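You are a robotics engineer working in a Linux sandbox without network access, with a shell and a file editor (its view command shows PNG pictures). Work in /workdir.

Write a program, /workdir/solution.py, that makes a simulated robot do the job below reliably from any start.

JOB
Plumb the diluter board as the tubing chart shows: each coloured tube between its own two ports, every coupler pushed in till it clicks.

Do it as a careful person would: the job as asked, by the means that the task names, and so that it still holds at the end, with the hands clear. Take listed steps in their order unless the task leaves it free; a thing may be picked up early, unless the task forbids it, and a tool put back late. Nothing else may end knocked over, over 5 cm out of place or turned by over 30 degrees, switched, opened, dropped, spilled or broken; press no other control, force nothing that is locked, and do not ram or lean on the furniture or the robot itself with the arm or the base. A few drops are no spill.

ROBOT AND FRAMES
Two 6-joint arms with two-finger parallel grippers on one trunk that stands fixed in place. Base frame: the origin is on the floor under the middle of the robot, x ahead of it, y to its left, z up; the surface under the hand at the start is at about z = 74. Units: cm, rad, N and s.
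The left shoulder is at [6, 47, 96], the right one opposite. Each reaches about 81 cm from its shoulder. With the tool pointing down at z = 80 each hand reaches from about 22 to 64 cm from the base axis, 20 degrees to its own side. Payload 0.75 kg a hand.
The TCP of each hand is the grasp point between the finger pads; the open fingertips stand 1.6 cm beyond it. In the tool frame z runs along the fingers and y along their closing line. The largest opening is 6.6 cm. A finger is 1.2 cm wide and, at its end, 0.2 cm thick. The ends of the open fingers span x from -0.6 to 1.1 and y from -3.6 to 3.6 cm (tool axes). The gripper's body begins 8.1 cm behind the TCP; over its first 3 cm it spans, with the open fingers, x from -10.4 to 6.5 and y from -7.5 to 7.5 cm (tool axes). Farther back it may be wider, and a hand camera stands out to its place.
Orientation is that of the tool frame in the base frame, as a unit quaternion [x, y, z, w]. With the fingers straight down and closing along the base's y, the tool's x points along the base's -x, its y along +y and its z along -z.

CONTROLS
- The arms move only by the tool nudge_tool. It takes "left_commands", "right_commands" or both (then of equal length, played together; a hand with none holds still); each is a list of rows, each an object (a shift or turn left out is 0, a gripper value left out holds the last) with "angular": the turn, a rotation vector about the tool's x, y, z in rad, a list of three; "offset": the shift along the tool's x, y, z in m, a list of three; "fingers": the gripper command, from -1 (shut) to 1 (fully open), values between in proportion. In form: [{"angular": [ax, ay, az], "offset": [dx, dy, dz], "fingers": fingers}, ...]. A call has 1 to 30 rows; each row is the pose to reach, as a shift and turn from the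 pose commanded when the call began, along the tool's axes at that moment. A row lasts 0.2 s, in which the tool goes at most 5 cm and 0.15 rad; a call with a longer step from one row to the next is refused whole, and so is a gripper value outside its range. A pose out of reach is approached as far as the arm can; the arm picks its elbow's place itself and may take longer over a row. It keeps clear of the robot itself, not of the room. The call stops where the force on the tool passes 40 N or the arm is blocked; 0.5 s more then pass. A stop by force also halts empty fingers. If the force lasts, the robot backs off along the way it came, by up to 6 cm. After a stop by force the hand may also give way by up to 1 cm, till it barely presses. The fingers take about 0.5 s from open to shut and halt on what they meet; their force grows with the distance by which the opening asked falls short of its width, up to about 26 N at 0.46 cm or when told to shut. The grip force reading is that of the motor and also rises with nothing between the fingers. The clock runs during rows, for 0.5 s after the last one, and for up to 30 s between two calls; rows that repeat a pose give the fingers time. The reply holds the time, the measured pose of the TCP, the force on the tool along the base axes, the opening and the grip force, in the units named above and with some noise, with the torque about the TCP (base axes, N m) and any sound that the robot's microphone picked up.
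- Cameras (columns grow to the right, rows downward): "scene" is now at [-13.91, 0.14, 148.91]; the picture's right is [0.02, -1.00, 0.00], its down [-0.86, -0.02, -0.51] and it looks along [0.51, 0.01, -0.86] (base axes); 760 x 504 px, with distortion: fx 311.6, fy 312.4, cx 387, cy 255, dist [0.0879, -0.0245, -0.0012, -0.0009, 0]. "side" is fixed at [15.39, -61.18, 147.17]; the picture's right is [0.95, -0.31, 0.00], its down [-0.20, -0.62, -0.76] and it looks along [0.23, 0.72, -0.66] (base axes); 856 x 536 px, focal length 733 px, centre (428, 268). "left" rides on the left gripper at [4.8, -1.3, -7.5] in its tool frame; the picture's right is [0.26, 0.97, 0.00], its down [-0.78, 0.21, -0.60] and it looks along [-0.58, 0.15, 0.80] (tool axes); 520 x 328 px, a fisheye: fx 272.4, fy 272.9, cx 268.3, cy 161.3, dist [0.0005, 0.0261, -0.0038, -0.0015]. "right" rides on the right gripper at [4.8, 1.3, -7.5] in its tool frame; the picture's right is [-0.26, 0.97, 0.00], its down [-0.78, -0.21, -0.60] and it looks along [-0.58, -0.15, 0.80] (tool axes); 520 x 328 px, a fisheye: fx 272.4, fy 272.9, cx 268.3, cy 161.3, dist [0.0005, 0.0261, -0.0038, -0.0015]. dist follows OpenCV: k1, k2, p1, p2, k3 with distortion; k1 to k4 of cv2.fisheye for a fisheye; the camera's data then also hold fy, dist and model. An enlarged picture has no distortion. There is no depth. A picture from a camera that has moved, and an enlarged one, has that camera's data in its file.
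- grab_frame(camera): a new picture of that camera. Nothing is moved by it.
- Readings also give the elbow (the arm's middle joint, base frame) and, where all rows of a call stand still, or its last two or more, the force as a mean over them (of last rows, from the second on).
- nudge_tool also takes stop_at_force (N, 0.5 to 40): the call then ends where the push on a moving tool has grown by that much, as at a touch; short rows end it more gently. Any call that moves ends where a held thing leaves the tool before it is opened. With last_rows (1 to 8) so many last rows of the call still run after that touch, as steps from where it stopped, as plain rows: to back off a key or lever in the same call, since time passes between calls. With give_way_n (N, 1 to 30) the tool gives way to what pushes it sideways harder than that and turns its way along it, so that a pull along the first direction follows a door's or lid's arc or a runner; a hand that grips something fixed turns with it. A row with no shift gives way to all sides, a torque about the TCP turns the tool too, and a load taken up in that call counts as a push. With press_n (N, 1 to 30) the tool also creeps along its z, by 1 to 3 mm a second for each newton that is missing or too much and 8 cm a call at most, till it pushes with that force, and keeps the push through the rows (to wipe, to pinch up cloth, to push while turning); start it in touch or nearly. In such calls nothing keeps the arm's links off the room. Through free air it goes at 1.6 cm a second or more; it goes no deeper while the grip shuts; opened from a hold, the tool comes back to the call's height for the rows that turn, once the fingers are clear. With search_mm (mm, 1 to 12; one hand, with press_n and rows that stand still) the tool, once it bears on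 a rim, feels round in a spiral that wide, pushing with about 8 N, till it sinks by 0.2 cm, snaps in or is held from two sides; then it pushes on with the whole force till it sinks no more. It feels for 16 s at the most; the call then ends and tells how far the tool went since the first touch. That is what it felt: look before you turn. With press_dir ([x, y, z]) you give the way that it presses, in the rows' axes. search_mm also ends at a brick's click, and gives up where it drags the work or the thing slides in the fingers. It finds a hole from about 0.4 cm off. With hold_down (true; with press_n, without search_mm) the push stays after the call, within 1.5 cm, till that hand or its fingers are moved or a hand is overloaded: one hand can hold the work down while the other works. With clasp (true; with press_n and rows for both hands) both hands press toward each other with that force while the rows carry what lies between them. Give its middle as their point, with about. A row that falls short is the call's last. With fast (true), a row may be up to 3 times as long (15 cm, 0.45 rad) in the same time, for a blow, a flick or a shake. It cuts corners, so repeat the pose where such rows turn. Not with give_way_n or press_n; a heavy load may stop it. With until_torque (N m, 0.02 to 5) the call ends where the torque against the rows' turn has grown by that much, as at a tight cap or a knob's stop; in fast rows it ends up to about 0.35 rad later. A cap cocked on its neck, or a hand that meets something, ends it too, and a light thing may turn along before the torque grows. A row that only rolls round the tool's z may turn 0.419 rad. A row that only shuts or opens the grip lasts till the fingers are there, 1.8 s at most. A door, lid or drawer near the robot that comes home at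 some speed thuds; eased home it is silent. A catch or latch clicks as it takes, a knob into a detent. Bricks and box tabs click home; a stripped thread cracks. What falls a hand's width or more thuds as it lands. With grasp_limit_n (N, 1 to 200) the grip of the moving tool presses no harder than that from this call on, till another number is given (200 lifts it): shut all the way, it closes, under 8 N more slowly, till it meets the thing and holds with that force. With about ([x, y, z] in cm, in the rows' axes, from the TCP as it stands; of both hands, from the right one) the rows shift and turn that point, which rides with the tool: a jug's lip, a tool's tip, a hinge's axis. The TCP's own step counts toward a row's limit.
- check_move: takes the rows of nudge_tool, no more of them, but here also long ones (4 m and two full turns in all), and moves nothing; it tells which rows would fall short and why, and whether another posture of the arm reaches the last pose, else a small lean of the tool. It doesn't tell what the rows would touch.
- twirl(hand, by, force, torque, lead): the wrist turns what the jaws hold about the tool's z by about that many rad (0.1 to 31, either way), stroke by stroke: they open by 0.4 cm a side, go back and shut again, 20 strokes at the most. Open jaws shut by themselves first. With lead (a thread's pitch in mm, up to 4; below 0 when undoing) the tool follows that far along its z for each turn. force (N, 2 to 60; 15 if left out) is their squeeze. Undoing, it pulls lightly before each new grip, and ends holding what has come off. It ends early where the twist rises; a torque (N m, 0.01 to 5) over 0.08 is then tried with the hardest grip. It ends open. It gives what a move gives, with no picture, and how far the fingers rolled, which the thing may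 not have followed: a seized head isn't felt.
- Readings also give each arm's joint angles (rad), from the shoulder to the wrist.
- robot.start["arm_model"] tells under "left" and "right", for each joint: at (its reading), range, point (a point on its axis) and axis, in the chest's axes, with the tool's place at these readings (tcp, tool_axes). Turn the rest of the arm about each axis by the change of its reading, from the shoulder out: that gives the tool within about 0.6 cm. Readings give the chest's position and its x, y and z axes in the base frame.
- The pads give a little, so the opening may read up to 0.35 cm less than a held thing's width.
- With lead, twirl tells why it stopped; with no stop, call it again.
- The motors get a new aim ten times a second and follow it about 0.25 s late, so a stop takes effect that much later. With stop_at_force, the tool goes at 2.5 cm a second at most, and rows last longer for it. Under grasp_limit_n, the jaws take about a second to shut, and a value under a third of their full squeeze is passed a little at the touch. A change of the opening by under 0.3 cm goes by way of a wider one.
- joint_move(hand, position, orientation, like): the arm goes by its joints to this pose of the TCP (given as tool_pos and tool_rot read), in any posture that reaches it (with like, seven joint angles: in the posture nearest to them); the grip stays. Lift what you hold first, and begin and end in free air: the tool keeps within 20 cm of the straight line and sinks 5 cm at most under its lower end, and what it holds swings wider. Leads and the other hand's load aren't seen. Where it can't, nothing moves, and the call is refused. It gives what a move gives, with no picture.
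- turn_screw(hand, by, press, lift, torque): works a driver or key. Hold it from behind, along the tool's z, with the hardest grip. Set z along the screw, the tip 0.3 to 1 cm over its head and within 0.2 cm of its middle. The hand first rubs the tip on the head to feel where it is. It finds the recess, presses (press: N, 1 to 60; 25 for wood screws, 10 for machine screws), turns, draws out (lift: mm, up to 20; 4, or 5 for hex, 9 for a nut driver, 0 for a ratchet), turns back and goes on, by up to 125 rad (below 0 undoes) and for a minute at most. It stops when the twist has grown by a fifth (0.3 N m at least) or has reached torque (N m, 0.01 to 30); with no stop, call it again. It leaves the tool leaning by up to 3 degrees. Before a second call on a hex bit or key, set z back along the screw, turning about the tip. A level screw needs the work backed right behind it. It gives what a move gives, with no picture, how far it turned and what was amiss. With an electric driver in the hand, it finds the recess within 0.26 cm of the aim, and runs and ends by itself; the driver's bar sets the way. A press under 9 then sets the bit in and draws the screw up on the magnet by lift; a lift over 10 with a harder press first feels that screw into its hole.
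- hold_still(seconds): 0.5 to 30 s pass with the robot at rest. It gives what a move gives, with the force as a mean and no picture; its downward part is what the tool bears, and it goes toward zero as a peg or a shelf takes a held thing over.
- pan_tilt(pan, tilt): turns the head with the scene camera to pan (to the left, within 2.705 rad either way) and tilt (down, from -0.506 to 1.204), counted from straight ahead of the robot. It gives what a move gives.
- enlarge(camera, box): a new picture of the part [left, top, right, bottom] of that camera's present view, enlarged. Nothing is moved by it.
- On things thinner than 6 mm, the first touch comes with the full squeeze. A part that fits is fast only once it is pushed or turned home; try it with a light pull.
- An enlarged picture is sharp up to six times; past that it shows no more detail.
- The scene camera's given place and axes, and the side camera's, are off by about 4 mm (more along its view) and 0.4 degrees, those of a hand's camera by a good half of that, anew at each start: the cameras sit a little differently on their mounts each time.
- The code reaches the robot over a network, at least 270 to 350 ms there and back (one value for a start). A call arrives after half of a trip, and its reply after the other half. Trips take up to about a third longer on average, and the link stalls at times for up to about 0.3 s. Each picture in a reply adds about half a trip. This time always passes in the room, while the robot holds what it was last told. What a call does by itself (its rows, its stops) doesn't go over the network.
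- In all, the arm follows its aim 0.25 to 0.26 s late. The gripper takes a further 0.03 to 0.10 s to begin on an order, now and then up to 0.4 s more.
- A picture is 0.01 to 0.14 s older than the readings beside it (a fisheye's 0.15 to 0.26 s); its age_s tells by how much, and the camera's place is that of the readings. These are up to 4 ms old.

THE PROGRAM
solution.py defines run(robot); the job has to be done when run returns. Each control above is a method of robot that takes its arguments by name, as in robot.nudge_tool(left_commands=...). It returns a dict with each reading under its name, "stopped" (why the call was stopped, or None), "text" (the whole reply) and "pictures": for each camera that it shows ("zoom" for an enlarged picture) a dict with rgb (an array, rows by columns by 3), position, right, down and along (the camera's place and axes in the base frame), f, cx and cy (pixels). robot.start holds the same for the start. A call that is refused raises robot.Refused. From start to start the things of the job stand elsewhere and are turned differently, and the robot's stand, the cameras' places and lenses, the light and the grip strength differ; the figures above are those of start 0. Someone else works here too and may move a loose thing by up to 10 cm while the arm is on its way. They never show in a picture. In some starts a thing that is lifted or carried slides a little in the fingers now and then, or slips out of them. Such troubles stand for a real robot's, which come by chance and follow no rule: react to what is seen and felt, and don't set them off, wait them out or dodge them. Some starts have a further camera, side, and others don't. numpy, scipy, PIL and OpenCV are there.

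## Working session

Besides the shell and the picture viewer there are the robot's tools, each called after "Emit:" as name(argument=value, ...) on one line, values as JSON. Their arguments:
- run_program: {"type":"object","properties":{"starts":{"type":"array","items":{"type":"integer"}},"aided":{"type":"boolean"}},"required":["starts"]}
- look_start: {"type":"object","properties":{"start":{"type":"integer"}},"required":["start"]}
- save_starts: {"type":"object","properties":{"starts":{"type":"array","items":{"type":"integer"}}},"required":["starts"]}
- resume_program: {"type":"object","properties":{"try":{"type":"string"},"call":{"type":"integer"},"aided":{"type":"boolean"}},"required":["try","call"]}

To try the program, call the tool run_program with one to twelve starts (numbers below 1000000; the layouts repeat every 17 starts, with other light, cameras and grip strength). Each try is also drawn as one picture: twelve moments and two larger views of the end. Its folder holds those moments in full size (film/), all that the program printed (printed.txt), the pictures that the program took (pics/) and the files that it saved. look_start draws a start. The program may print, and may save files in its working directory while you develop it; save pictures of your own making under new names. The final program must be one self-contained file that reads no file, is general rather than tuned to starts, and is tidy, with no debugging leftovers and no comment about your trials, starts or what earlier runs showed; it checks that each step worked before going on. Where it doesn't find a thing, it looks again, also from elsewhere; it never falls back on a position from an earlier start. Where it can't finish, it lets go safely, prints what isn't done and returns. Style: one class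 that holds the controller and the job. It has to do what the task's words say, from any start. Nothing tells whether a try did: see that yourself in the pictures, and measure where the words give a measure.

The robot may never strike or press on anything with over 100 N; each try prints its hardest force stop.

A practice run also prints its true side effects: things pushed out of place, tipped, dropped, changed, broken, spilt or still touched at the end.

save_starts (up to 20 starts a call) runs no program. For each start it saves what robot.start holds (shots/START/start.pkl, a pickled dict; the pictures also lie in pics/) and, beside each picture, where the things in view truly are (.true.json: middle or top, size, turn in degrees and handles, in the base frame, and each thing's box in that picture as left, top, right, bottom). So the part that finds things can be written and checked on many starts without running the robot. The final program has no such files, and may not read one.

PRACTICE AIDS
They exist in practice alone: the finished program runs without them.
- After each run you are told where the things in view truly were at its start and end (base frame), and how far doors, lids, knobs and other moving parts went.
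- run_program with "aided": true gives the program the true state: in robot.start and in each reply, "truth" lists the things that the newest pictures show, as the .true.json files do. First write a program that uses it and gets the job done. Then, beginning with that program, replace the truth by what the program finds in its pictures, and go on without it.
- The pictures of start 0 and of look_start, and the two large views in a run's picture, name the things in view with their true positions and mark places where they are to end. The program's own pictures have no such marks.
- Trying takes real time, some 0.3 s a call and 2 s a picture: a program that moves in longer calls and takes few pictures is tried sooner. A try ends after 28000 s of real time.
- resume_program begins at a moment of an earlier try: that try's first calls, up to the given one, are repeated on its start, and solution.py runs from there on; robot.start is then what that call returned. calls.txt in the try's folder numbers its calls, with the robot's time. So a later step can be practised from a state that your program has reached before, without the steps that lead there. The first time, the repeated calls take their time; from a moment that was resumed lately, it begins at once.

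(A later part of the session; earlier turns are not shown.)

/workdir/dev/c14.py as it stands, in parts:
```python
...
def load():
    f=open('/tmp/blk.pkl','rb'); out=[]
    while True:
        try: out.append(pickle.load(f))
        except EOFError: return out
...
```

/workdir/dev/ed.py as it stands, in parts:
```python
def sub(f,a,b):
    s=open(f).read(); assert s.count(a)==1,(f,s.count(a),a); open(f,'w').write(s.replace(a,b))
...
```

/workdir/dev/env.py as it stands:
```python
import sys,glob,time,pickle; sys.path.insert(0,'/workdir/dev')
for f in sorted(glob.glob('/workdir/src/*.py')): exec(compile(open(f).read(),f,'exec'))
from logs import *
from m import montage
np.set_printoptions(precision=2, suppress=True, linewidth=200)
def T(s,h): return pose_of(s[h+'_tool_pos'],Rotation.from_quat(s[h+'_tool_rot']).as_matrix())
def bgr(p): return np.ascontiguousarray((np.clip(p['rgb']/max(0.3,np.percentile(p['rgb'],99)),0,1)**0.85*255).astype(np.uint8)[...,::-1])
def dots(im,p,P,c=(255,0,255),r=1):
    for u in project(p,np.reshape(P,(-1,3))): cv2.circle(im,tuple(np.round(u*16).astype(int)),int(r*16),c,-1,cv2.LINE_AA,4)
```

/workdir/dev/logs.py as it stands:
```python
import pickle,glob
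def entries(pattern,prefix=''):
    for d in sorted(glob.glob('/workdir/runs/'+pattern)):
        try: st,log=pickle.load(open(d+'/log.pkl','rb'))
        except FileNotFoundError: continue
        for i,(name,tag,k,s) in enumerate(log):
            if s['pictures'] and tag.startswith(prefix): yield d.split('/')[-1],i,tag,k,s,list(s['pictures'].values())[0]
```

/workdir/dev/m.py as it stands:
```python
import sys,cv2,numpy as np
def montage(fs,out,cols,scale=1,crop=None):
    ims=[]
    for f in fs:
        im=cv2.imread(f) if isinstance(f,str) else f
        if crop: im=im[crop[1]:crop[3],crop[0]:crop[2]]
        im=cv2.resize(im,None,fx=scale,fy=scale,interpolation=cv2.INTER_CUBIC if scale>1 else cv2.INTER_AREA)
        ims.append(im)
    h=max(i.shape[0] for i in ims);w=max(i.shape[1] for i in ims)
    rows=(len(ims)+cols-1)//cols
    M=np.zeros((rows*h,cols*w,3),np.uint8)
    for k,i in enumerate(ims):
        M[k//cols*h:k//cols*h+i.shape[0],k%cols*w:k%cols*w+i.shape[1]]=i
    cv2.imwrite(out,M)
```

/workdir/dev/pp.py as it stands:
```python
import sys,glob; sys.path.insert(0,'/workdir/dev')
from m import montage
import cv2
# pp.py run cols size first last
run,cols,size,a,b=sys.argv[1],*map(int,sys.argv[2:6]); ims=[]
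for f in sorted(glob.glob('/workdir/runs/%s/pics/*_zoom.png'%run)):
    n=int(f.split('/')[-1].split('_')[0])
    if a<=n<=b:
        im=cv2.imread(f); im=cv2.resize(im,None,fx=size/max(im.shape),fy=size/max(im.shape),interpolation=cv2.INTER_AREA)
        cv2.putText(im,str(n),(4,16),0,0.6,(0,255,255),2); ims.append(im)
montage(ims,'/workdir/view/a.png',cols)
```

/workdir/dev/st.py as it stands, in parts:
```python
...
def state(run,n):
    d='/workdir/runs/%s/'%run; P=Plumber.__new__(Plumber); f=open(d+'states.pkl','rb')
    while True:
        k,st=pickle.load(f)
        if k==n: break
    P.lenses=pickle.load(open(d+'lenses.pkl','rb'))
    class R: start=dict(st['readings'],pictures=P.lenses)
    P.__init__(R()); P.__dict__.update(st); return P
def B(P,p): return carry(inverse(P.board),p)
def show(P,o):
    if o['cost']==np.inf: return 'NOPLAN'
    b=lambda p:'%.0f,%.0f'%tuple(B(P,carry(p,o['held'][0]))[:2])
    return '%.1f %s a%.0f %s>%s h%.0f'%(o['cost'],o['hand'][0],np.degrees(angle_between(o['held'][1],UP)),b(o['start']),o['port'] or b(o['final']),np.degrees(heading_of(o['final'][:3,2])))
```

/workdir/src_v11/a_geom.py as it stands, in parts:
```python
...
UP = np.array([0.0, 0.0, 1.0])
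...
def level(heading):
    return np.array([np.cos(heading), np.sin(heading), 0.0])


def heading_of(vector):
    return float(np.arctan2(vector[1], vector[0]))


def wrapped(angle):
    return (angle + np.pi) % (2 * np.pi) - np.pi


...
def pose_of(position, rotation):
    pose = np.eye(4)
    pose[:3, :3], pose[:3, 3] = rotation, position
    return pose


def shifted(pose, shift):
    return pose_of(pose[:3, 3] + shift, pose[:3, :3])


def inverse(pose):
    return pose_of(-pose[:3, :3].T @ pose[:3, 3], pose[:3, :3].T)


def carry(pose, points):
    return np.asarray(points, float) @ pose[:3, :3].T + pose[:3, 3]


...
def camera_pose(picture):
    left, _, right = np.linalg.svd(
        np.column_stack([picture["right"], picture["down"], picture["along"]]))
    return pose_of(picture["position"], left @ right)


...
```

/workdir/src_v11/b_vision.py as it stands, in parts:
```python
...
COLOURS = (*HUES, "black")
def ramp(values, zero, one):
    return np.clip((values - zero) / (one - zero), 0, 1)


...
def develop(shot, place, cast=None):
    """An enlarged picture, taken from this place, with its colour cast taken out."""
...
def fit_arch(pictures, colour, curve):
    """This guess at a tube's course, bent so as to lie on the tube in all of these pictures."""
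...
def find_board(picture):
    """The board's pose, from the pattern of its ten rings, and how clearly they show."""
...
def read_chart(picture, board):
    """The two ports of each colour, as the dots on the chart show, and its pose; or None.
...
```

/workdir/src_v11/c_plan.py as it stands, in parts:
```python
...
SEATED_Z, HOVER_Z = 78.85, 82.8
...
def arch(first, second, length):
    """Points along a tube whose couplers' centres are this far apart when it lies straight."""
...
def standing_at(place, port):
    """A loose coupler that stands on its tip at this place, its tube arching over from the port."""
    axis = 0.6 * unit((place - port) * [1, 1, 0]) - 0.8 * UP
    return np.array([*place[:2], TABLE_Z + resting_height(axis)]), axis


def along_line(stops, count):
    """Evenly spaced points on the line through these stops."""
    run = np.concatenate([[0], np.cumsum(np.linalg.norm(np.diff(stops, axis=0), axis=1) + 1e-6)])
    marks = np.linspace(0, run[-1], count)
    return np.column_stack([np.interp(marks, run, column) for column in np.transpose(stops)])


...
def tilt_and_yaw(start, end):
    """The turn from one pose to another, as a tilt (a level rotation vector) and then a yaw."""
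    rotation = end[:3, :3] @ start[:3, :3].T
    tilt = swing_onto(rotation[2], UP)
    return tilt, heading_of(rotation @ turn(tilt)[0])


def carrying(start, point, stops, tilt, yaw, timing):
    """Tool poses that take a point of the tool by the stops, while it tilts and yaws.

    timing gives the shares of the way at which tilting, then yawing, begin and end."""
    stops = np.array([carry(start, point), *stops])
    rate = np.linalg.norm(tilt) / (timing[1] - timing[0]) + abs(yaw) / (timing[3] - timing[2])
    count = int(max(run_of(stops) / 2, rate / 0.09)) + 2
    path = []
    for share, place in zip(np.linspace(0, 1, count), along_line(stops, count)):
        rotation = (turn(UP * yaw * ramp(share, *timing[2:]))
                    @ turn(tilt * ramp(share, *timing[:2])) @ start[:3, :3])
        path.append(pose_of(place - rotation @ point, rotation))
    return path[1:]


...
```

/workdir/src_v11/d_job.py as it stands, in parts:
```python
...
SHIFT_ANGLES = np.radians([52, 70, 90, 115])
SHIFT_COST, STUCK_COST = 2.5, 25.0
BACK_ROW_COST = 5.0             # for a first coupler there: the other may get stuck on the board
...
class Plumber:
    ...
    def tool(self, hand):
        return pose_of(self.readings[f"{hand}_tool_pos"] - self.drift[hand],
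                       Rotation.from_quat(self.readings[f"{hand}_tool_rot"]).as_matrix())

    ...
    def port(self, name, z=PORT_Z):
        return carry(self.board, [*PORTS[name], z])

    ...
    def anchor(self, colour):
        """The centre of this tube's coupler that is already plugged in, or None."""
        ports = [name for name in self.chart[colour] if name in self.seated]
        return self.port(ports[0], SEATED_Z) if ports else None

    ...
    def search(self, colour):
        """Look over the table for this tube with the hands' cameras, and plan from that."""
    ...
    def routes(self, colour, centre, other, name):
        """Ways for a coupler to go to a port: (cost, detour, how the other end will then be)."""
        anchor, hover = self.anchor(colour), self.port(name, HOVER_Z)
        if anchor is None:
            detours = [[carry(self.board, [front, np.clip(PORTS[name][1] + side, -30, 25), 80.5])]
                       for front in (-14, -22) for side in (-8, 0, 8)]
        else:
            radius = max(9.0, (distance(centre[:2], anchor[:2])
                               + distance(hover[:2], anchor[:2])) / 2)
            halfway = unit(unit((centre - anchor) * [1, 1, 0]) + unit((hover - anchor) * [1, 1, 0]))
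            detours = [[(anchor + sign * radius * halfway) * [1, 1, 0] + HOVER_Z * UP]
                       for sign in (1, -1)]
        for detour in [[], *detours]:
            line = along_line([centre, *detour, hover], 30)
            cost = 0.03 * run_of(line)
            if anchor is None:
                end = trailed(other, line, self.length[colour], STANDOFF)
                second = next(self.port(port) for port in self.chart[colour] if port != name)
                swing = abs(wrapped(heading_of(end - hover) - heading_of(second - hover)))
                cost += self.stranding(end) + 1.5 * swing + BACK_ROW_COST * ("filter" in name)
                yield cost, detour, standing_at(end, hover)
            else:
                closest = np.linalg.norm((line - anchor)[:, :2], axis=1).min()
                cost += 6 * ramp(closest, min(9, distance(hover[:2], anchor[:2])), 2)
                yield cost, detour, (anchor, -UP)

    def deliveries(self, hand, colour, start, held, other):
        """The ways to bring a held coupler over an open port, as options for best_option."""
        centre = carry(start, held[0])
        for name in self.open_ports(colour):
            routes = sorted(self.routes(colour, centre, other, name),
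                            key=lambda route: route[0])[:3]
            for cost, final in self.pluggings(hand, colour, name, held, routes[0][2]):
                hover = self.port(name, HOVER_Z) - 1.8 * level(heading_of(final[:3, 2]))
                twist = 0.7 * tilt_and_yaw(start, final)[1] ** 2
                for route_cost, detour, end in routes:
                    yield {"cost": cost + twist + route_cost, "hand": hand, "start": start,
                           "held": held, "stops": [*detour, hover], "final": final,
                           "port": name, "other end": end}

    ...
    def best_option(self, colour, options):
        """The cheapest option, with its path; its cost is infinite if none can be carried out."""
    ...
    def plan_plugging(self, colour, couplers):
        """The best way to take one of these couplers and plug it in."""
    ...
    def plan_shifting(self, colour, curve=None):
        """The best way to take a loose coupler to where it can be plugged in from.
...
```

View /workdir/view/a.png

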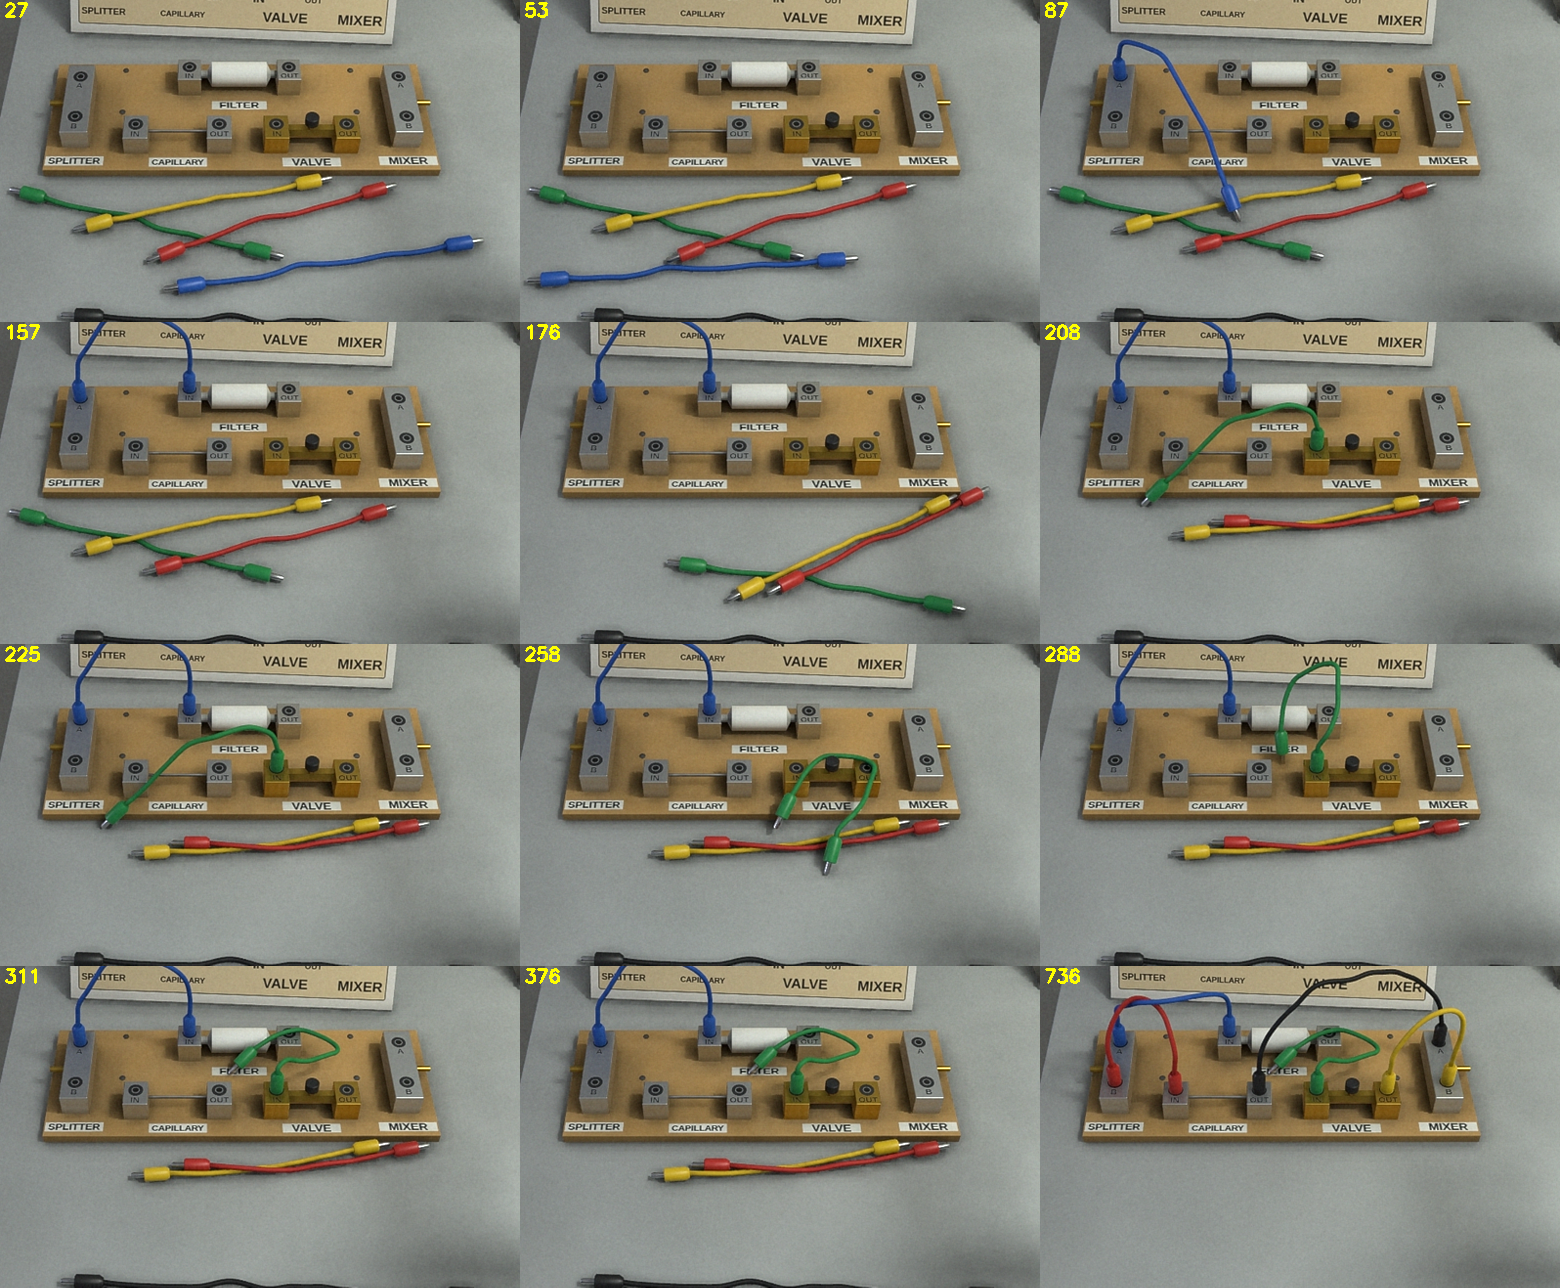

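```bash
cd /workdir && python dev/pp.py 038_start850008 6 300 196 258
```

```text
(no output)
```

View /workdir/view/a.png

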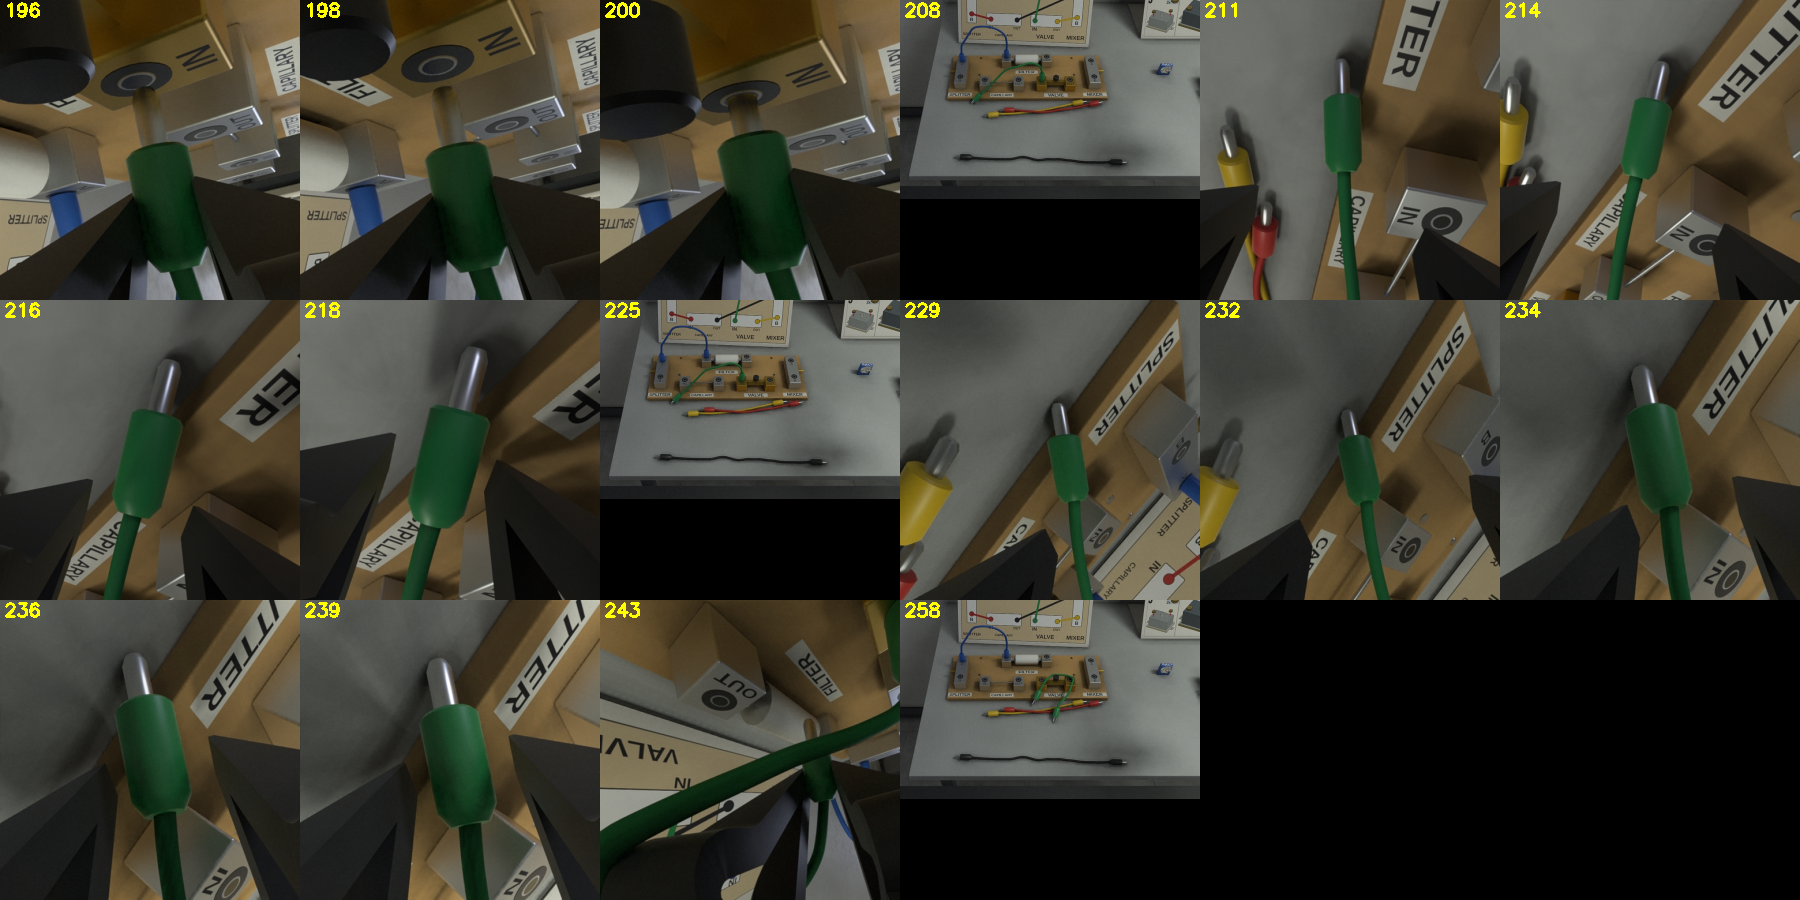

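```bash
cd /workdir && python dev/pp.py 038_start850008 6 300 258 324; sed -n 212,300p runs/038_start850008/calls.txt | awk '{printf "%s:%s:%s  ", $1,$2,substr($4,1,5)}'
```

```text
212:498.3:joint  213:500.3:nudge  214:502.5:nudge  215:503.5:joint  216:505.1:nudge  217:510.4:nudge  218:510.7:enlar  219:515.2:joint  220:521.6:nudge  221:521.9:enlar  222:532.9:nudge  223:533.2:enlar  224:537.0:nudge  225:537.2:enlar  226:539.9:nudge  227:541.8:nudge  228:543.8:nudge  229:544.1:enlar  230:545.7:nudge  231:551.8:nudge  232:552.1:enlar  233:554.8:nudge  234:555.1:enlar  235:557.5:nudge  236:559.5:nudge  237:559.8:enlar  238:562.7:nudge  239:563.0:enlar  240:565.6:nudge  241:566.8:nudge  242:568.4:nudge  243:570.0:nudge  244:576.8:nudge  245:577.8:nudge  246:578.1:enlar  247:582.8:joint  248:589.5:nudge  249:590.9:nudge  250:591.2:enlar  251:600.7:nudge  252:601.6:nudge  253:601.9:enlar  254:605.7:nudge  255:607.7:nudge  256:608.0:enlar  257:608.7:enlar  258:611.6:nudge  259:613.6:nudge  260:615.6:nudge  261:617.6:nudge  262:617.9:enlar  263:618.5:enlar  264:619.9:nudge  265:621.7:nudge  266:628.5:nudge  267:629.9:nudge  268:630.1:enlar  269:633.2:enlar  270:634.4:joint  271:641.2:nudge  272:642.6:nudge  273:642.9:enlar  274:651.6:nudge  275:654.0:nudge  276:654.3:enlar  277:661.3:nudge  278:663.7:nudge  279:664.0:enlar  280:667.0:enlar  281:668.1:joint  282:674.9:nudge  283:676.3:nudge  284:676.6:enlar  285:685.5:nudge  286:687.9:nudge  287:688.2:enlar  288:695.3:nudge  289:697.6:nudge  290:697.9:enlar  291:701.0:enlar  292:702.2:joint  293:709.1:nudge  294:710.5:nudge  295:710.8:enlar  296:719.8:nudge  297:721.3:nudge  298:721.6:enlar  299:728.7:nudge  300:730.5:nudge  
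```

View /workdir/view/a.png

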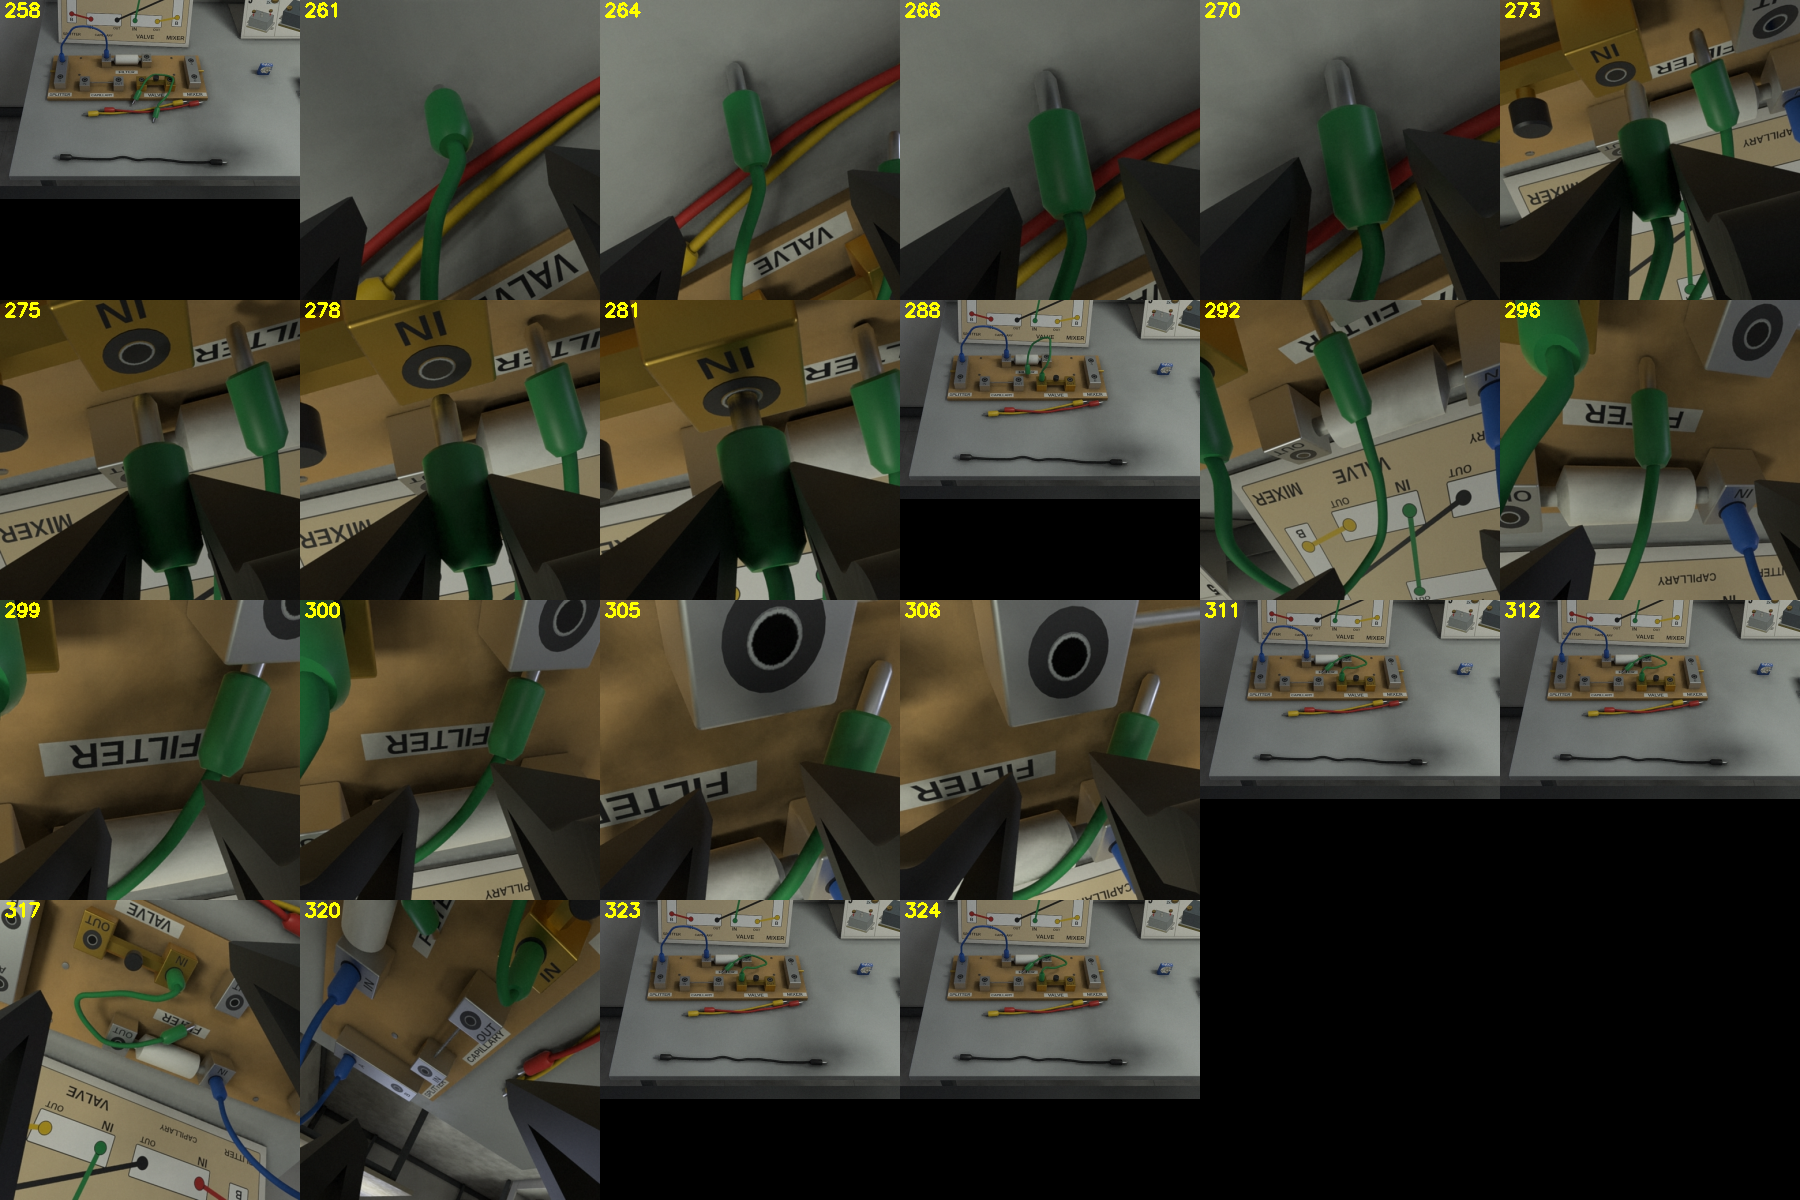

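```bash
cd /workdir && cat dev/r33.py; echo ------; cat dev/st.py; echo ------; cat dev/ed.py; echo -----; cat dev/drop.py; echo ----; sed -n 168,214p runs/038_start850008/calls.txt | awk '{printf "%s:%s:%s  ", $1,$2,substr($4,1,5)}'; echo; ls runs | tr '\n' ' '; nproc
```

```text
RESUME=('033_start68004',164)
def DEV_RUN(P):
    for h in SIDE: P.cast.pop(h,None)
    P.cast.update(CASTS); P.stalls['green']=2
    tries=dict.fromkeys(COLOURS,99); tries['green']=0
    P.plumb(tries,5)
CASTS={'scene':np.array([0.9938387870788574, 1.0161988735198975, 0.9891541004180908]),'left':np.array([0.9747061729431152, 1.0201549530029297, 1.0048987865447998]),'right':np.array([0.9960216879844666, 1.0256410837173462, 0.977893590927124])}
------
exec(open('/workdir/dev/env.py').read())
def state(run,n):
    d='/workdir/runs/%s/'%run; P=Plumber.__new__(Plumber); f=open(d+'states.pkl','rb')
    while True:
        k,st=pickle.load(f)
        if k==n: break
    P.lenses=pickle.load(open(d+'lenses.pkl','rb'))
    class R: start=dict(st['readings'],pictures=P.lenses)
    P.__init__(R()); P.__dict__.update(st); return P
def B(P,p): return carry(inverse(P.board),p)
def show(P,o):
    if o['cost']==np.inf: return 'NOPLAN'
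    b=lambda p:'%.0f,%.0f'%tuple(B(P,carry(p,o['held'][0]))[:2])
    return '%.1f %s a%.0f %s>%s h%.0f'%(o['cost'],o['hand'][0],np.degrees(angle_between(o['held'][1],UP)),b(o['start']),o['port'] or b(o['final']),np.degrees(heading_of(o['final'][:3,2])))
------
def sub(f,a,b):
    s=open(f).read(); assert s.count(a)==1,(f,s.count(a),a); open(f,'w').write(s.replace(a,b))
G,V,C,J=['/workdir/src/%s.py'%n for n in('a_geom','b_vision','c_plan','d_job')]
-----

# ---- dev: simulated drops
_D = {'rng': None, 'in': False, 'done': {}}
_deliver0, _follow0 = Plumber.deliver, Plumber.follow
def deliver(self, hand, colour, other):
    if _D['rng'] is None: _D['rng'] = np.random.default_rng(int(abs(self.board[0, 3] * 1e4)) + SEED)
    key = (colour, len(self.open_ports(colour)))
    _D['in'] = key not in _D['done'] and _D['rng'].random() < PDROP
    _D['done'][key] = 1
    try: return _deliver0(self, hand, colour, other)
    finally: _D['in'] = False
def follow(self, hand, path, opening=None):
    if _D['in']:
        _D['in'] = False
        k = max(2, int(len(path) * min(1, _D['rng'].uniform(0.25, 1.15))))
        _follow0(self, hand, path[:k])
        note('!! DROP at', '%.0f,%.0f,%.0f' % tuple(carry(inverse(self.board), carry(self.tool(hand), self.held[0]))), '%d/%d' % (k, len(path)))
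        self.grip(hand, 3.0); self.call('hold_still', seconds=1.0)
        self.held = (self.held[0] * 0 + FINGER_CORNER, self.held[1])
        return False
    return _follow0(self, hand, path, opening)
Plumber.deliver, Plumber.follow = deliver, follow
SEED, PDROP = 3, 0.35
----
168:371.4:nudge  169:372.9:nudge  170:374.5:nudge  171:381.3:nudge  172:383.5:nudge  173:383.8:enlar  174:388.8:joint  175:394.8:nudge  176:395.0:enlar  177:402.6:nudge  178:402.9:enlar  179:406.7:nudge  180:407.0:enlar  181:409.6:nudge  182:409.9:enlar  183:411.6:nudge  184:419.3:nudge  185:421.4:nudge  186:423.1:nudge  187:428.9:nudge  188:429.2:enlar  189:433.7:joint  190:440.5:nudge  191:443.1:nudge  192:443.4:enlar  193:451.6:nudge  194:451.9:enlar  195:455.8:nudge  196:456.0:enlar  197:458.6:nudge  198:458.9:enlar  199:461.3:nudge  200:463.5:nudge  201:463.8:enlar  202:465.3:nudge  203:472.4:nudge  204:474.8:nudge  205:475.1:enlar  206:479.4:nudge  207:481.3:nudge  208:483.3:nudge  209:485.3:nudge  210:490.1:nudge  211:497.3:nudge  212:498.3:joint  213:500.3:nudge  214:502.5:nudge  
002_start0 003_start0 004_start0 005_start0 006_start0 007_start0 008_start0 009_start0 010_start1 010_start11 010_start13 010_start3 010_start4 010_start7 010_start8 010_start9 011_start0 011_start1 011_start2 011_start4 012_start0 012_start1 013_start1 013_start10 013_start12 013_start6 014_start6 015_start1 015_start10 015_start12 015_start6 016_start0 016_start12 016_start3 016_start5 016_start7 016_start8 017_start7 018_start11 018_start2 018_start4 018_start9 019_start11 019_start13 019_start14 019_start15 019_start16 019_start2 019_start4 019_start7 019_start9 020_start0 020_start1 020_start10 020_start13 020_start3 020_start4 020_start6 020_start7 021_start6 022_start10 023_start10 024_start4 025_start4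 026_start101 026_start102 026_start103 026_start104 026_start105 026_start106 026_start107 026_start108 026_start109 026_start110 026_start111 026_start112 027_start113 027_start114 027_start115 027_start116 027_start117 027_start118 027_start121 027_start124 027_start126 027_start127 027_start128 027_start129 028_start204 028_start205 028_start206 028_start207 028_start208 028_start209 028_start210 028_start211 028_start212 028_start213 028_start214 028_start215 029_start141421 029_start173205 029_start216 029_start217 029_start218 029_start219 029_start220 029_start223607 029_start27183 029_start31416 029_start577215 029_start999983 030_start220 031_start4011 031_start4012 031_start4013 031_start4014 031_start4015 031_start4016 031_start4017 031_start4018 031_start4019 031_start4020 031_start4021 031_start4022 032_start4023 032_start4024 032_start4025 032_start4026 032_start4027 032_start4028 032_start68003 032_start68004 032_start68008 032_start68011 032_start68013 032_start68016 033_start68004 033_start68011 034_start68004 035_start10 035_start3 035_start68004 035_start7 036_start1 036_start12 036_start14 036_start5 036_start68011 036_start8 037_start510000 037_start510001 037_start510002 037_start510003 037_start510004 037_start510005 037_start510006 037_start510007 037_start510008 037_start510009 037_start510010 037_start510011 038_start510012 038_start510013 038_start510014 038_start510015 038_start510016 038_start850003 038_start850004 038_start850007 038_start850008 038_start850011 038_start850014 038_start850016 2
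```

```bash
cd /workdir && cat dev/env.py; for r in runs/0[23]*; do [ -f $r/states.pkl ] && echo -n "$(basename $r) "; done; echo; python - <<'E'
import json,numpy as np
for n in (239,243):
    j=json.load(open('/workdir/runs/038_start850008/pics/%d_zoom.json'%n)); print(n,j)
for n in (0,):
    j=json.load(open('/workdir/runs/038_start850008/pics/000_right.json')); print(n,j)
E
```

```text
import sys,glob,time,pickle; sys.path.insert(0,'/workdir/dev')
for f in sorted(glob.glob('/workdir/src/*.py')): exec(compile(open(f).read(),f,'exec'))
from logs import *
from m import montage
np.set_printoptions(precision=2, suppress=True, linewidth=200)
def T(s,h): return pose_of(s[h+'_tool_pos'],Rotation.from_quat(s[h+'_tool_rot']).as_matrix())
def bgr(p): return np.ascontiguousarray((np.clip(p['rgb']/max(0.3,np.percentile(p['rgb'],99)),0,1)**0.85*255).astype(np.uint8)[...,::-1])
def dots(im,p,P,c=(255,0,255),r=1):
    for u in project(p,np.reshape(P,(-1,3))): cv2.circle(im,tuple(np.round(u*16).astype(int)),int(r*16),c,-1,cv2.LINE_AA,4)
020_start0 020_start1 020_start10 020_start13 020_start3 020_start4 020_start6 020_start7 021_start6 022_start10 023_start10 024_start4 025_start4 026_start101 026_start102 026_start103 026_start104 026_start105 026_start106 026_start107 026_start108 026_start109 026_start110 026_start111 026_start112 027_start113 027_start114 027_start115 027_start116 027_start117 027_start118 027_start121 027_start124 027_start126 027_start127 027_start128 027_start129 030_start220 033_start68004 033_start68011 034_start68004 035_start10 035_start3 035_start68004 035_start7 036_start1 036_start12 036_start14 036_start5 036_start68011 036_start8 
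239 {'position': [39.7, 9.45, 81.35], 'right': [0.4669, 0.6004, 0.6492], 'down': [0.1667, -0.7808, 0.6021], 'along': [0.8684, -0.1729, -0.4646], 'f': 641.0, 'cx': 284.4, 'cy': 404.0, 'age_s': 0.217}
243 {'position': [53.33, -16.86, 85.3], 'right': [-0.8791, 0.4156, 0.2333], 'down': [0.2275, -0.0641, 0.9716], 'along': [0.4188, 0.9073, -0.0382], 'f': 315.4, 'cx': 383.9, 'cy': 355.3, 'age_s': 0.232}
0 {'position': [30.92, -20.56, 112.55], 'right': [0.2524, 0.9676, -0.0121], 'down': [0.7825, -0.1967, 0.5907], 'along': [0.5692, -0.1585, -0.8068], 'f': 272.4, 'cx': 268.3, 'cy': 161.3, 'fy': 272.9, 'dist': [0.0005, 0.0261, -0.0038, -0.0015], 'model': 'fisheye', 'age_s': 0.226}
```

```bash
cd /workdir && cat > dev/w0.py <<'E'
exec(open('/workdir/dev/st.py').read())
import json
mount=pose_of([4.8,1.3,-7.5],camera_pose(dict(position=[0,0,0],right=[-.26,.97,0],down=[-.78,-.21,-.6],along=[-.58,-.15,.8]))[:3,:3])
t={}
for n in (239,243):
    j=json.load(open('/workdir/runs/038_start850008/pics/%d_zoom.json'%n)); t[n]=camera_pose(j)@inverse(mount); print(n,t[n][:3,3],t[n][:3,2],t[n][:3,0])
tilt,yaw=tilt_and_yaw(t[239],t[243]); anchor=np.array([51.6,-8,78.8])
a,b=carry(t[239],[.5,0,1.5]),carry(t[243],[.5,0,1.5])
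first,last=heading_of(anchor-a),heading_of(anchor-b); h=heading_of(t[243][:3,2])
print('yaw',np.degrees(yaw),'heading',np.degrees(h),'bearings',np.degrees([first,last]),'rel0',np.degrees(wrapped(h-yaw-first)),'winding by short way',np.degrees(wrapped(h-yaw-first)+yaw-wrapped(last-first)))
E
python dev/w0.py
cat > dev/w1.py <<'E'
exec(open('/workdir/dev/st.py').read())
import re,os
def winding(P,colour,o,other):
    centre=carry(o['start'],o['held'][0]); anchor=P.anchor(colour)
    line=along_line([centre,*o['stops']],30); yaw=tilt_and_yaw(o['start'],o['final'])[1]; h=heading_of(o['final'][:3,2])
    if anchor is None: first=heading_of(other-centre); sweep=wrapped(heading_of(o['other end'][0]-line[-1])-first)
    else:
        b=np.unwrap([heading_of(anchor-p) for p in line]); first=b[0]; sweep=b[-1]-b[0]
    r0=wrapped(h-yaw-first); return np.degrees([r0,yaw,sweep,r0+yaw-sweep])
for run in sys.argv[1:]:
    tr=open('/workdir/runs/%s/trace.txt'%run).read().split('\n')
    for i,l in enumerate(tr):
        m=re.search(r'#(\d+) +> deliver (\w+) (\w+) \[(.*)\]',l)
        if not m: continue
        n,hand,colour=int(m[1]),m[2],m[3]; other=np.array(m[4].split(),float)
        res=next(x for x in tr[i:] if '< deliver' in x).split('deliver')[1].split()[0]
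        P=state(run,n)
        o=P.best_option(colour,P.deliveries(hand,colour,P.tool(hand),P.held,other))
        if o['cost']<np.inf: print(run,n,colour,'2nd' if P.anchor(colour) is not None else '1st',show(P,o),'rel0,yaw,sweep,wind',winding(P,colour,o,other).round(),res,flush=True)
E
(python dev/w1.py $(cd runs; ls -d 033* 035* 036*) > view/w1a.txt 2>&1 &  python dev/w1.py $(cd runs; ls -d 027*) > view/w1b.txt 2>&1; wait); wc -l view/w1?.txt; cat view/w1?.txt | python -c "
import sys,re
L=[(abs(float(re.search(r'\[(.*)\]',l)[1].split()[3])),l.strip()) for l in sys.stdin if 'wind [' in l]
import numpy as np
for k in ('1st','2nd'):
    print(k,np.histogram([w for w,l in L if k in l],range(0,361,30))[0])
for w,l in sorted(L)[-25:]: print(l)
"; tail -3 view/w1b.txt
```

```text
239 [47.4   8.26 76.85] [ 0.6   0.33 -0.73] [-0.75  0.55 -0.36]
243 [57.01 -8.69 84.46] [ 0.2   0.76 -0.61] [-0.19 -0.58 -0.79]
yaw 85.62346923429473 heading 75.2176440524081 bearings [ -77.81 -178.32] rel0 67.39991123273111 winding by short way 253.54085471980005
  146 view/w1a.txt
   19 view/w1b.txt
  165 total
1st [ 3 38 28  2  0  0  0  0  0  0  0  0]
2nd [ 4 33 36  2  0  0  0  0  0  0  0  0]
035_start3 49 blue 1st 3.3 l a55 -23,22>splitter A h-70 rel0,yaw,sweep,wind [ -1.  23. -59.  81.] True
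036_start8 131 green 1st 11.8 r a51 -10,16>valve in h-30 rel0,yaw,sweep,wind [ 17.  40. -23.  81.] True
035_start7 74 blue 2nd 1.1 l a51 -13,15>splitter A h10 rel0,yaw,sweep,wind [ 27.   9. -50.  85.] True
036_start1 120 green 2nd 3.6 r a52 -10,-22>filter out h70 rel0,yaw,sweep,wind [ -1.  -2.  83. -86.] True
033_start68011 171 green 2nd 3.7 r a52 -17,-16>filter out h70 rel0,yaw,sweep,wind [ 32.  -7. 112. -87.] True
035_start10 154 green 2nd 3.4 r a53 -10,-21>filter out h70 rel0,yaw,sweep,wind [ -2.   2.  86. -87.] True
035_start3 165 green 2nd 3.5 r a53 -12,-21>filter out h70 rel0,yaw,sweep,wind [  8.  -3.  92. -87.] True
036_start12 171 green 2nd 9.7 r a52 -14,12>filter out h70 rel0,yaw,sweep,wind [ 51.  77. 215. -87.] False
036_start12 187 green 2nd 11.3 r a52 -14,8>filter out h70 rel0,yaw,sweep,wind [ 50.  70. 207. -87.] True
036_start5 119 green 2nd 3.3 r a52 -9,-22>filter out h70 rel0,yaw,sweep,wind [ -3.  -1.  83. -87.] True
036_start68011 150 green 2nd 3.7 r a53 -16,-18>filter out h70 rel0,yaw,sweep,wind [ 18.   2. 107. -87.] True
036_start8 225 green 2nd 4.8 r a52 -12,-17>filter out h70 rel0,yaw,sweep,wind [ 12.  -1.  98. -87.] True
036_start1 57 blue 2nd 3.1 l a52 -12,6>filter in h0 rel0,yaw,sweep,wind [-24. -14.  50. -88.] True
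033_start68011 87 blue 2nd 3.1 l a53 -16,9>filter in h0 rel0,yaw,sweep,wind [ -9. -18.  62. -89.] True
035_start10 85 blue 2nd 3.4 l a52 -14,12>filter in h0 rel0,yaw,sweep,wind [-37.  16.  68. -89.] True
035_start3 92 blue 2nd 3.0 l a53 -13,6>filter in h0 rel0,yaw,sweep,wind [-21. -17.  52. -89.] True
036_start12 73 blue 2nd 3.0 l a52 -11,7>filter in h0 rel0,yaw,sweep,wind [-21. -19.  49. -89.] False
036_start12 90 blue 2nd 6.6 l a52 -9,2>filter in h0 rel0,yaw,sweep,wind [-17. -36.  36. -89.] True
036_start14 89 blue 2nd 3.4 l a53 -14,6>filter in h0 rel0,yaw,sweep,wind [-20. -17.  52. -89.] False
036_start5 72 blue 2nd 3.6 l a54 -13,5>filter in h0 rel0,yaw,sweep,wind [-20. -20.  49. -89.] True
036_start68011 73 blue 2nd 3.0 l a53 -13,6>filter in h0 rel0,yaw,sweep,wind [-20. -20.  49. -89.] True
036_start8 361 yellow 1st 6.4 r a52 -14,11>valve out h-30 rel0,yaw,sweep,wind [ 16.  36. -43.  94.] False
036_start8 67 blue 2nd 4.5 l a52 -14,9>filter in h-10 rel0,yaw,sweep,wind [-19. -21.  59. -99.] True
035_start7 31 blue 1st 17.6 r a52 -11,-27>filter in h60 rel0,yaw,sweep,wind [   5.  -32.   84. -111.] True
035_start68004 182 green 2nd 14.2 l a52 -10,14>filter out h-70 rel0,yaw,sweep,wind [   5.   -3. -110.  113.] True
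    return pose_of(-pose[:3, :3].T @ pose[:3, 3], pose[:3, :3].T)
                    ~~~~^^^^^^^^
TypeError: 'NoneType' object is not subscriptable
```

```bash
cd /workdir && python - <<'E'
exec(open('dev/ed.py').read())
sub(C,'''def carrying(start, point, stops, tilt, yaw, timing):''','''def winding(heading, yaw, bearings):
    """How far a tube ends up wound round the hand that yaws to this heading with its coupler.

    bearings are those of the tube's other end from the coupler, all along the way."""
    first, *_, last = np.unwrap(bearings)
    return abs(wrapped(heading - yaw - first) + yaw - (last - first))


def carrying(start, point, stops, tilt, yaw, timing):''')
sub(J,'''        """Ways for a coupler to go to a port: (cost, detour, how the other end will then be)."""
''','''        """Ways for a coupler to go to a port.

        Each is (cost, detour, how the other end will then be, its bearings along the way)."""
''')
sub(J,'''                yield cost, detour, standing_at(end, hover)
''','''                yield (cost, detour, standing_at(end, hover),
                       [heading_of(other - centre), heading_of(end - hover)])
''')
sub(J,'''                yield cost, detour, (anchor, -UP)
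''','''                yield cost, detour, (anchor, -UP), [heading_of(anchor - point) for point in line]
''')
sub(J,'''                hover = self.port(name, HOVER_Z) - 1.8 * level(heading_of(final[:3, 2]))
                twist = 0.7 * tilt_and_yaw(start, final)[1] ** 2
                for route_cost, detour, end in routes:
                    yield''','''                heading, yaw = heading_of(final[:3, 2]), tilt_and_yaw(start, final)[1]
                hover = self.port(name, HOVER_Z) - 1.8 * level(heading)
                for route_cost, detour, end, bearings in routes:
                    twist = (0.7 * yaw ** 2
                             + WRAP_COST * ramp(winding(heading, yaw, bearings), 2.2, 3.5))
                    yield''')
sub(J,'SHIFT_COST, STUCK_COST = 2.5, 25.0','SHIFT_COST, STUCK_COST, WRAP_COST = 2.5, 25.0, 50.0')
E
cat > dev/w2.py <<'E'
exec(open('/workdir/dev/st.py').read())
import json
def pic(n,run='038_start850008',d=np.zeros(3)):
    f='/workdir/runs/%s/pics/%03d_zoom'%(run,n); j=json.load(open(f+'.json')); j['rgb']=cv2.imread(f+'.png')[...,::-1]
    return develop(j,shifted(camera_pose(j),-d))
P=state('036_start8',225)
first=pic(9); board,match=find_board(first); print(board[:3,3],match, P.board[:3,3])
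P.board=board; P.cast={}
P.chart_pose=read_chart(pic(10),board)[1]
P.seated={'splitter A':'blue','filter in':'blue','valve in':'green'}; P.failures=[]; P.phantoms={c:[] for c in COLOURS}; P.shifts=dict.fromkeys(COLOURS,0)
P.length=dict.fromkeys(COLOURS,24.0)
def survey(n):
    P.overview=lambda: pic(n)
    P.survey()
survey(27); P.seated={'splitter A':'blue','filter in':'blue','valve in':'green'}
print(P.length)
if __name__=='__main__':
  for n in (208,225,288,311):
    survey(n); print(n,[(B(P,c),a) for c,a in P.loose['green']])
    t=time.time(); pl=P.plan_plugging('green',P.loose['green']); print(' plug',show(P,pl),[B(P,s).round() for s in pl.get('stops',[])]); print(' shift',show(P,P.plan_shifting('green')),time.time()-t)
  ims=[]
  for a,b in ((312,317),(324,329)):
    try: ps=[pic(a),pic(b)]
    except Exception as e: print(e); continue
    curve=arch((P.anchor('green'),-UP),P.loose['green'][0],P.length['green'])
    r=fit_arch(ps,'green',curve); print(B(P,r)[::3])
    for p in ps:
        im=bgr(p); dots(im,p,curve,(255,0,0),2); dots(im,p,r,(255,0,255),2); ims.append(im)
  montage(ims,'/workdir/view/a.png',2)
E
python dev/w2.py; ls runs/038_start850008/pics | grep png | sed -n 95,135p | tr '\n' ' '
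```

```text
[55.91 -3.75  0.  ] 0.7973569631576538 [56.2  -4.25  0.  ]
{'blue': 29.91968026454371, 'green': 26.90606308364487, 'red': 24.859594044557717, 'yellow': 25.070367336262017, 'black': 37.79827585340256}
208 [(array([-9.34, 14.05, 75.78]), array([ 0.03,  0.53, -0.85]))]
 plug 39.8 r a52 -9,14>filter out h20 [array([-14., -14.,  83.]), array([ 3., -7., 83.])]
 shift 12.6 l a52 -9,14>-18,7 h-40 1.416442632675171
225 [(array([-9.38, 14.08, 75.77]), array([ 0.07,  0.53, -0.84]))]
 plug NOPLAN []
 shift 12.7 l a52 -9,14>-18,7 h-40 1.2899127006530762
288 [(array([-0.11, -0.31, 77.19]), array([-0.02, -0.07, -1.  ]))]
 plug 16.6 r a52 -0,-0>filter out h70 [array([ 4., -8., 83.])]
 shift 20.6 r a52 -0,-0>-22,-4 h-0 1.3050503730773926
311 [(array([ 1.48, -0.46, 76.87]), array([ 0.07,  0.53, -0.84]))]
 plug 32.0 r a52 1,-0>filter out h70 [array([-13.,  -5.,  83.]), array([ 4., -8., 83.])]
 shift 24.5 l a70 1,-0>-21,2 h-20 1.4221220016479492
[[-4.4  -4.   80.95]
 [-5.54 -5.04 85.13]
 [-6.13 -6.78 87.74]
 [-6.13 -7.31 88.82]
 [-5.52 -6.11 88.54]
 [-4.32 -4.49 87.21]
 [-2.62 -3.75 85.11]
 [-0.63 -3.41 82.29]
 [ 1.33 -1.58 78.64]]
[[-4.4  -4.   80.95]
 [-5.41 -5.22 84.98]
 [-5.83 -7.2  87.43]
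 [-5.8  -7.74 88.47]
 [-5.34 -6.3  88.29]
 [-4.31 -4.41 87.09]
 [-2.65 -3.61 85.06]
 [-0.62 -3.38 82.24]
 [ 1.33 -1.58 78.64]]
347_zoom.png 348_zoom.png 353_zoom.png 356_zoom.png 364_zoom.png 365_zoom.png 370_zoom.png 373_zoom.png 376_zoom.png 379_zoom.png 382_zoom.png 384_zoom.png 388_zoom.png 390_zoom.png 394_zoom.png 396_zoom.png 398_zoom.png 406_zoom.png 409_zoom.png 413_zoom.png 415_zoom.png 417_zoom.png 421_zoom.png 424_zoom.png 429_zoom.png 431_zoom.png 438_zoom.png 443_zoom.png 445_zoom.png 447_zoom.png 451_zoom.png 454_zoom.png 458_zoom.png 460_zoom.png 467_zoom.png 471_zoom.png 473_zoom.png 475_zoom.png 478_zoom.png 481_zoom.png 483_zoom.png 
```

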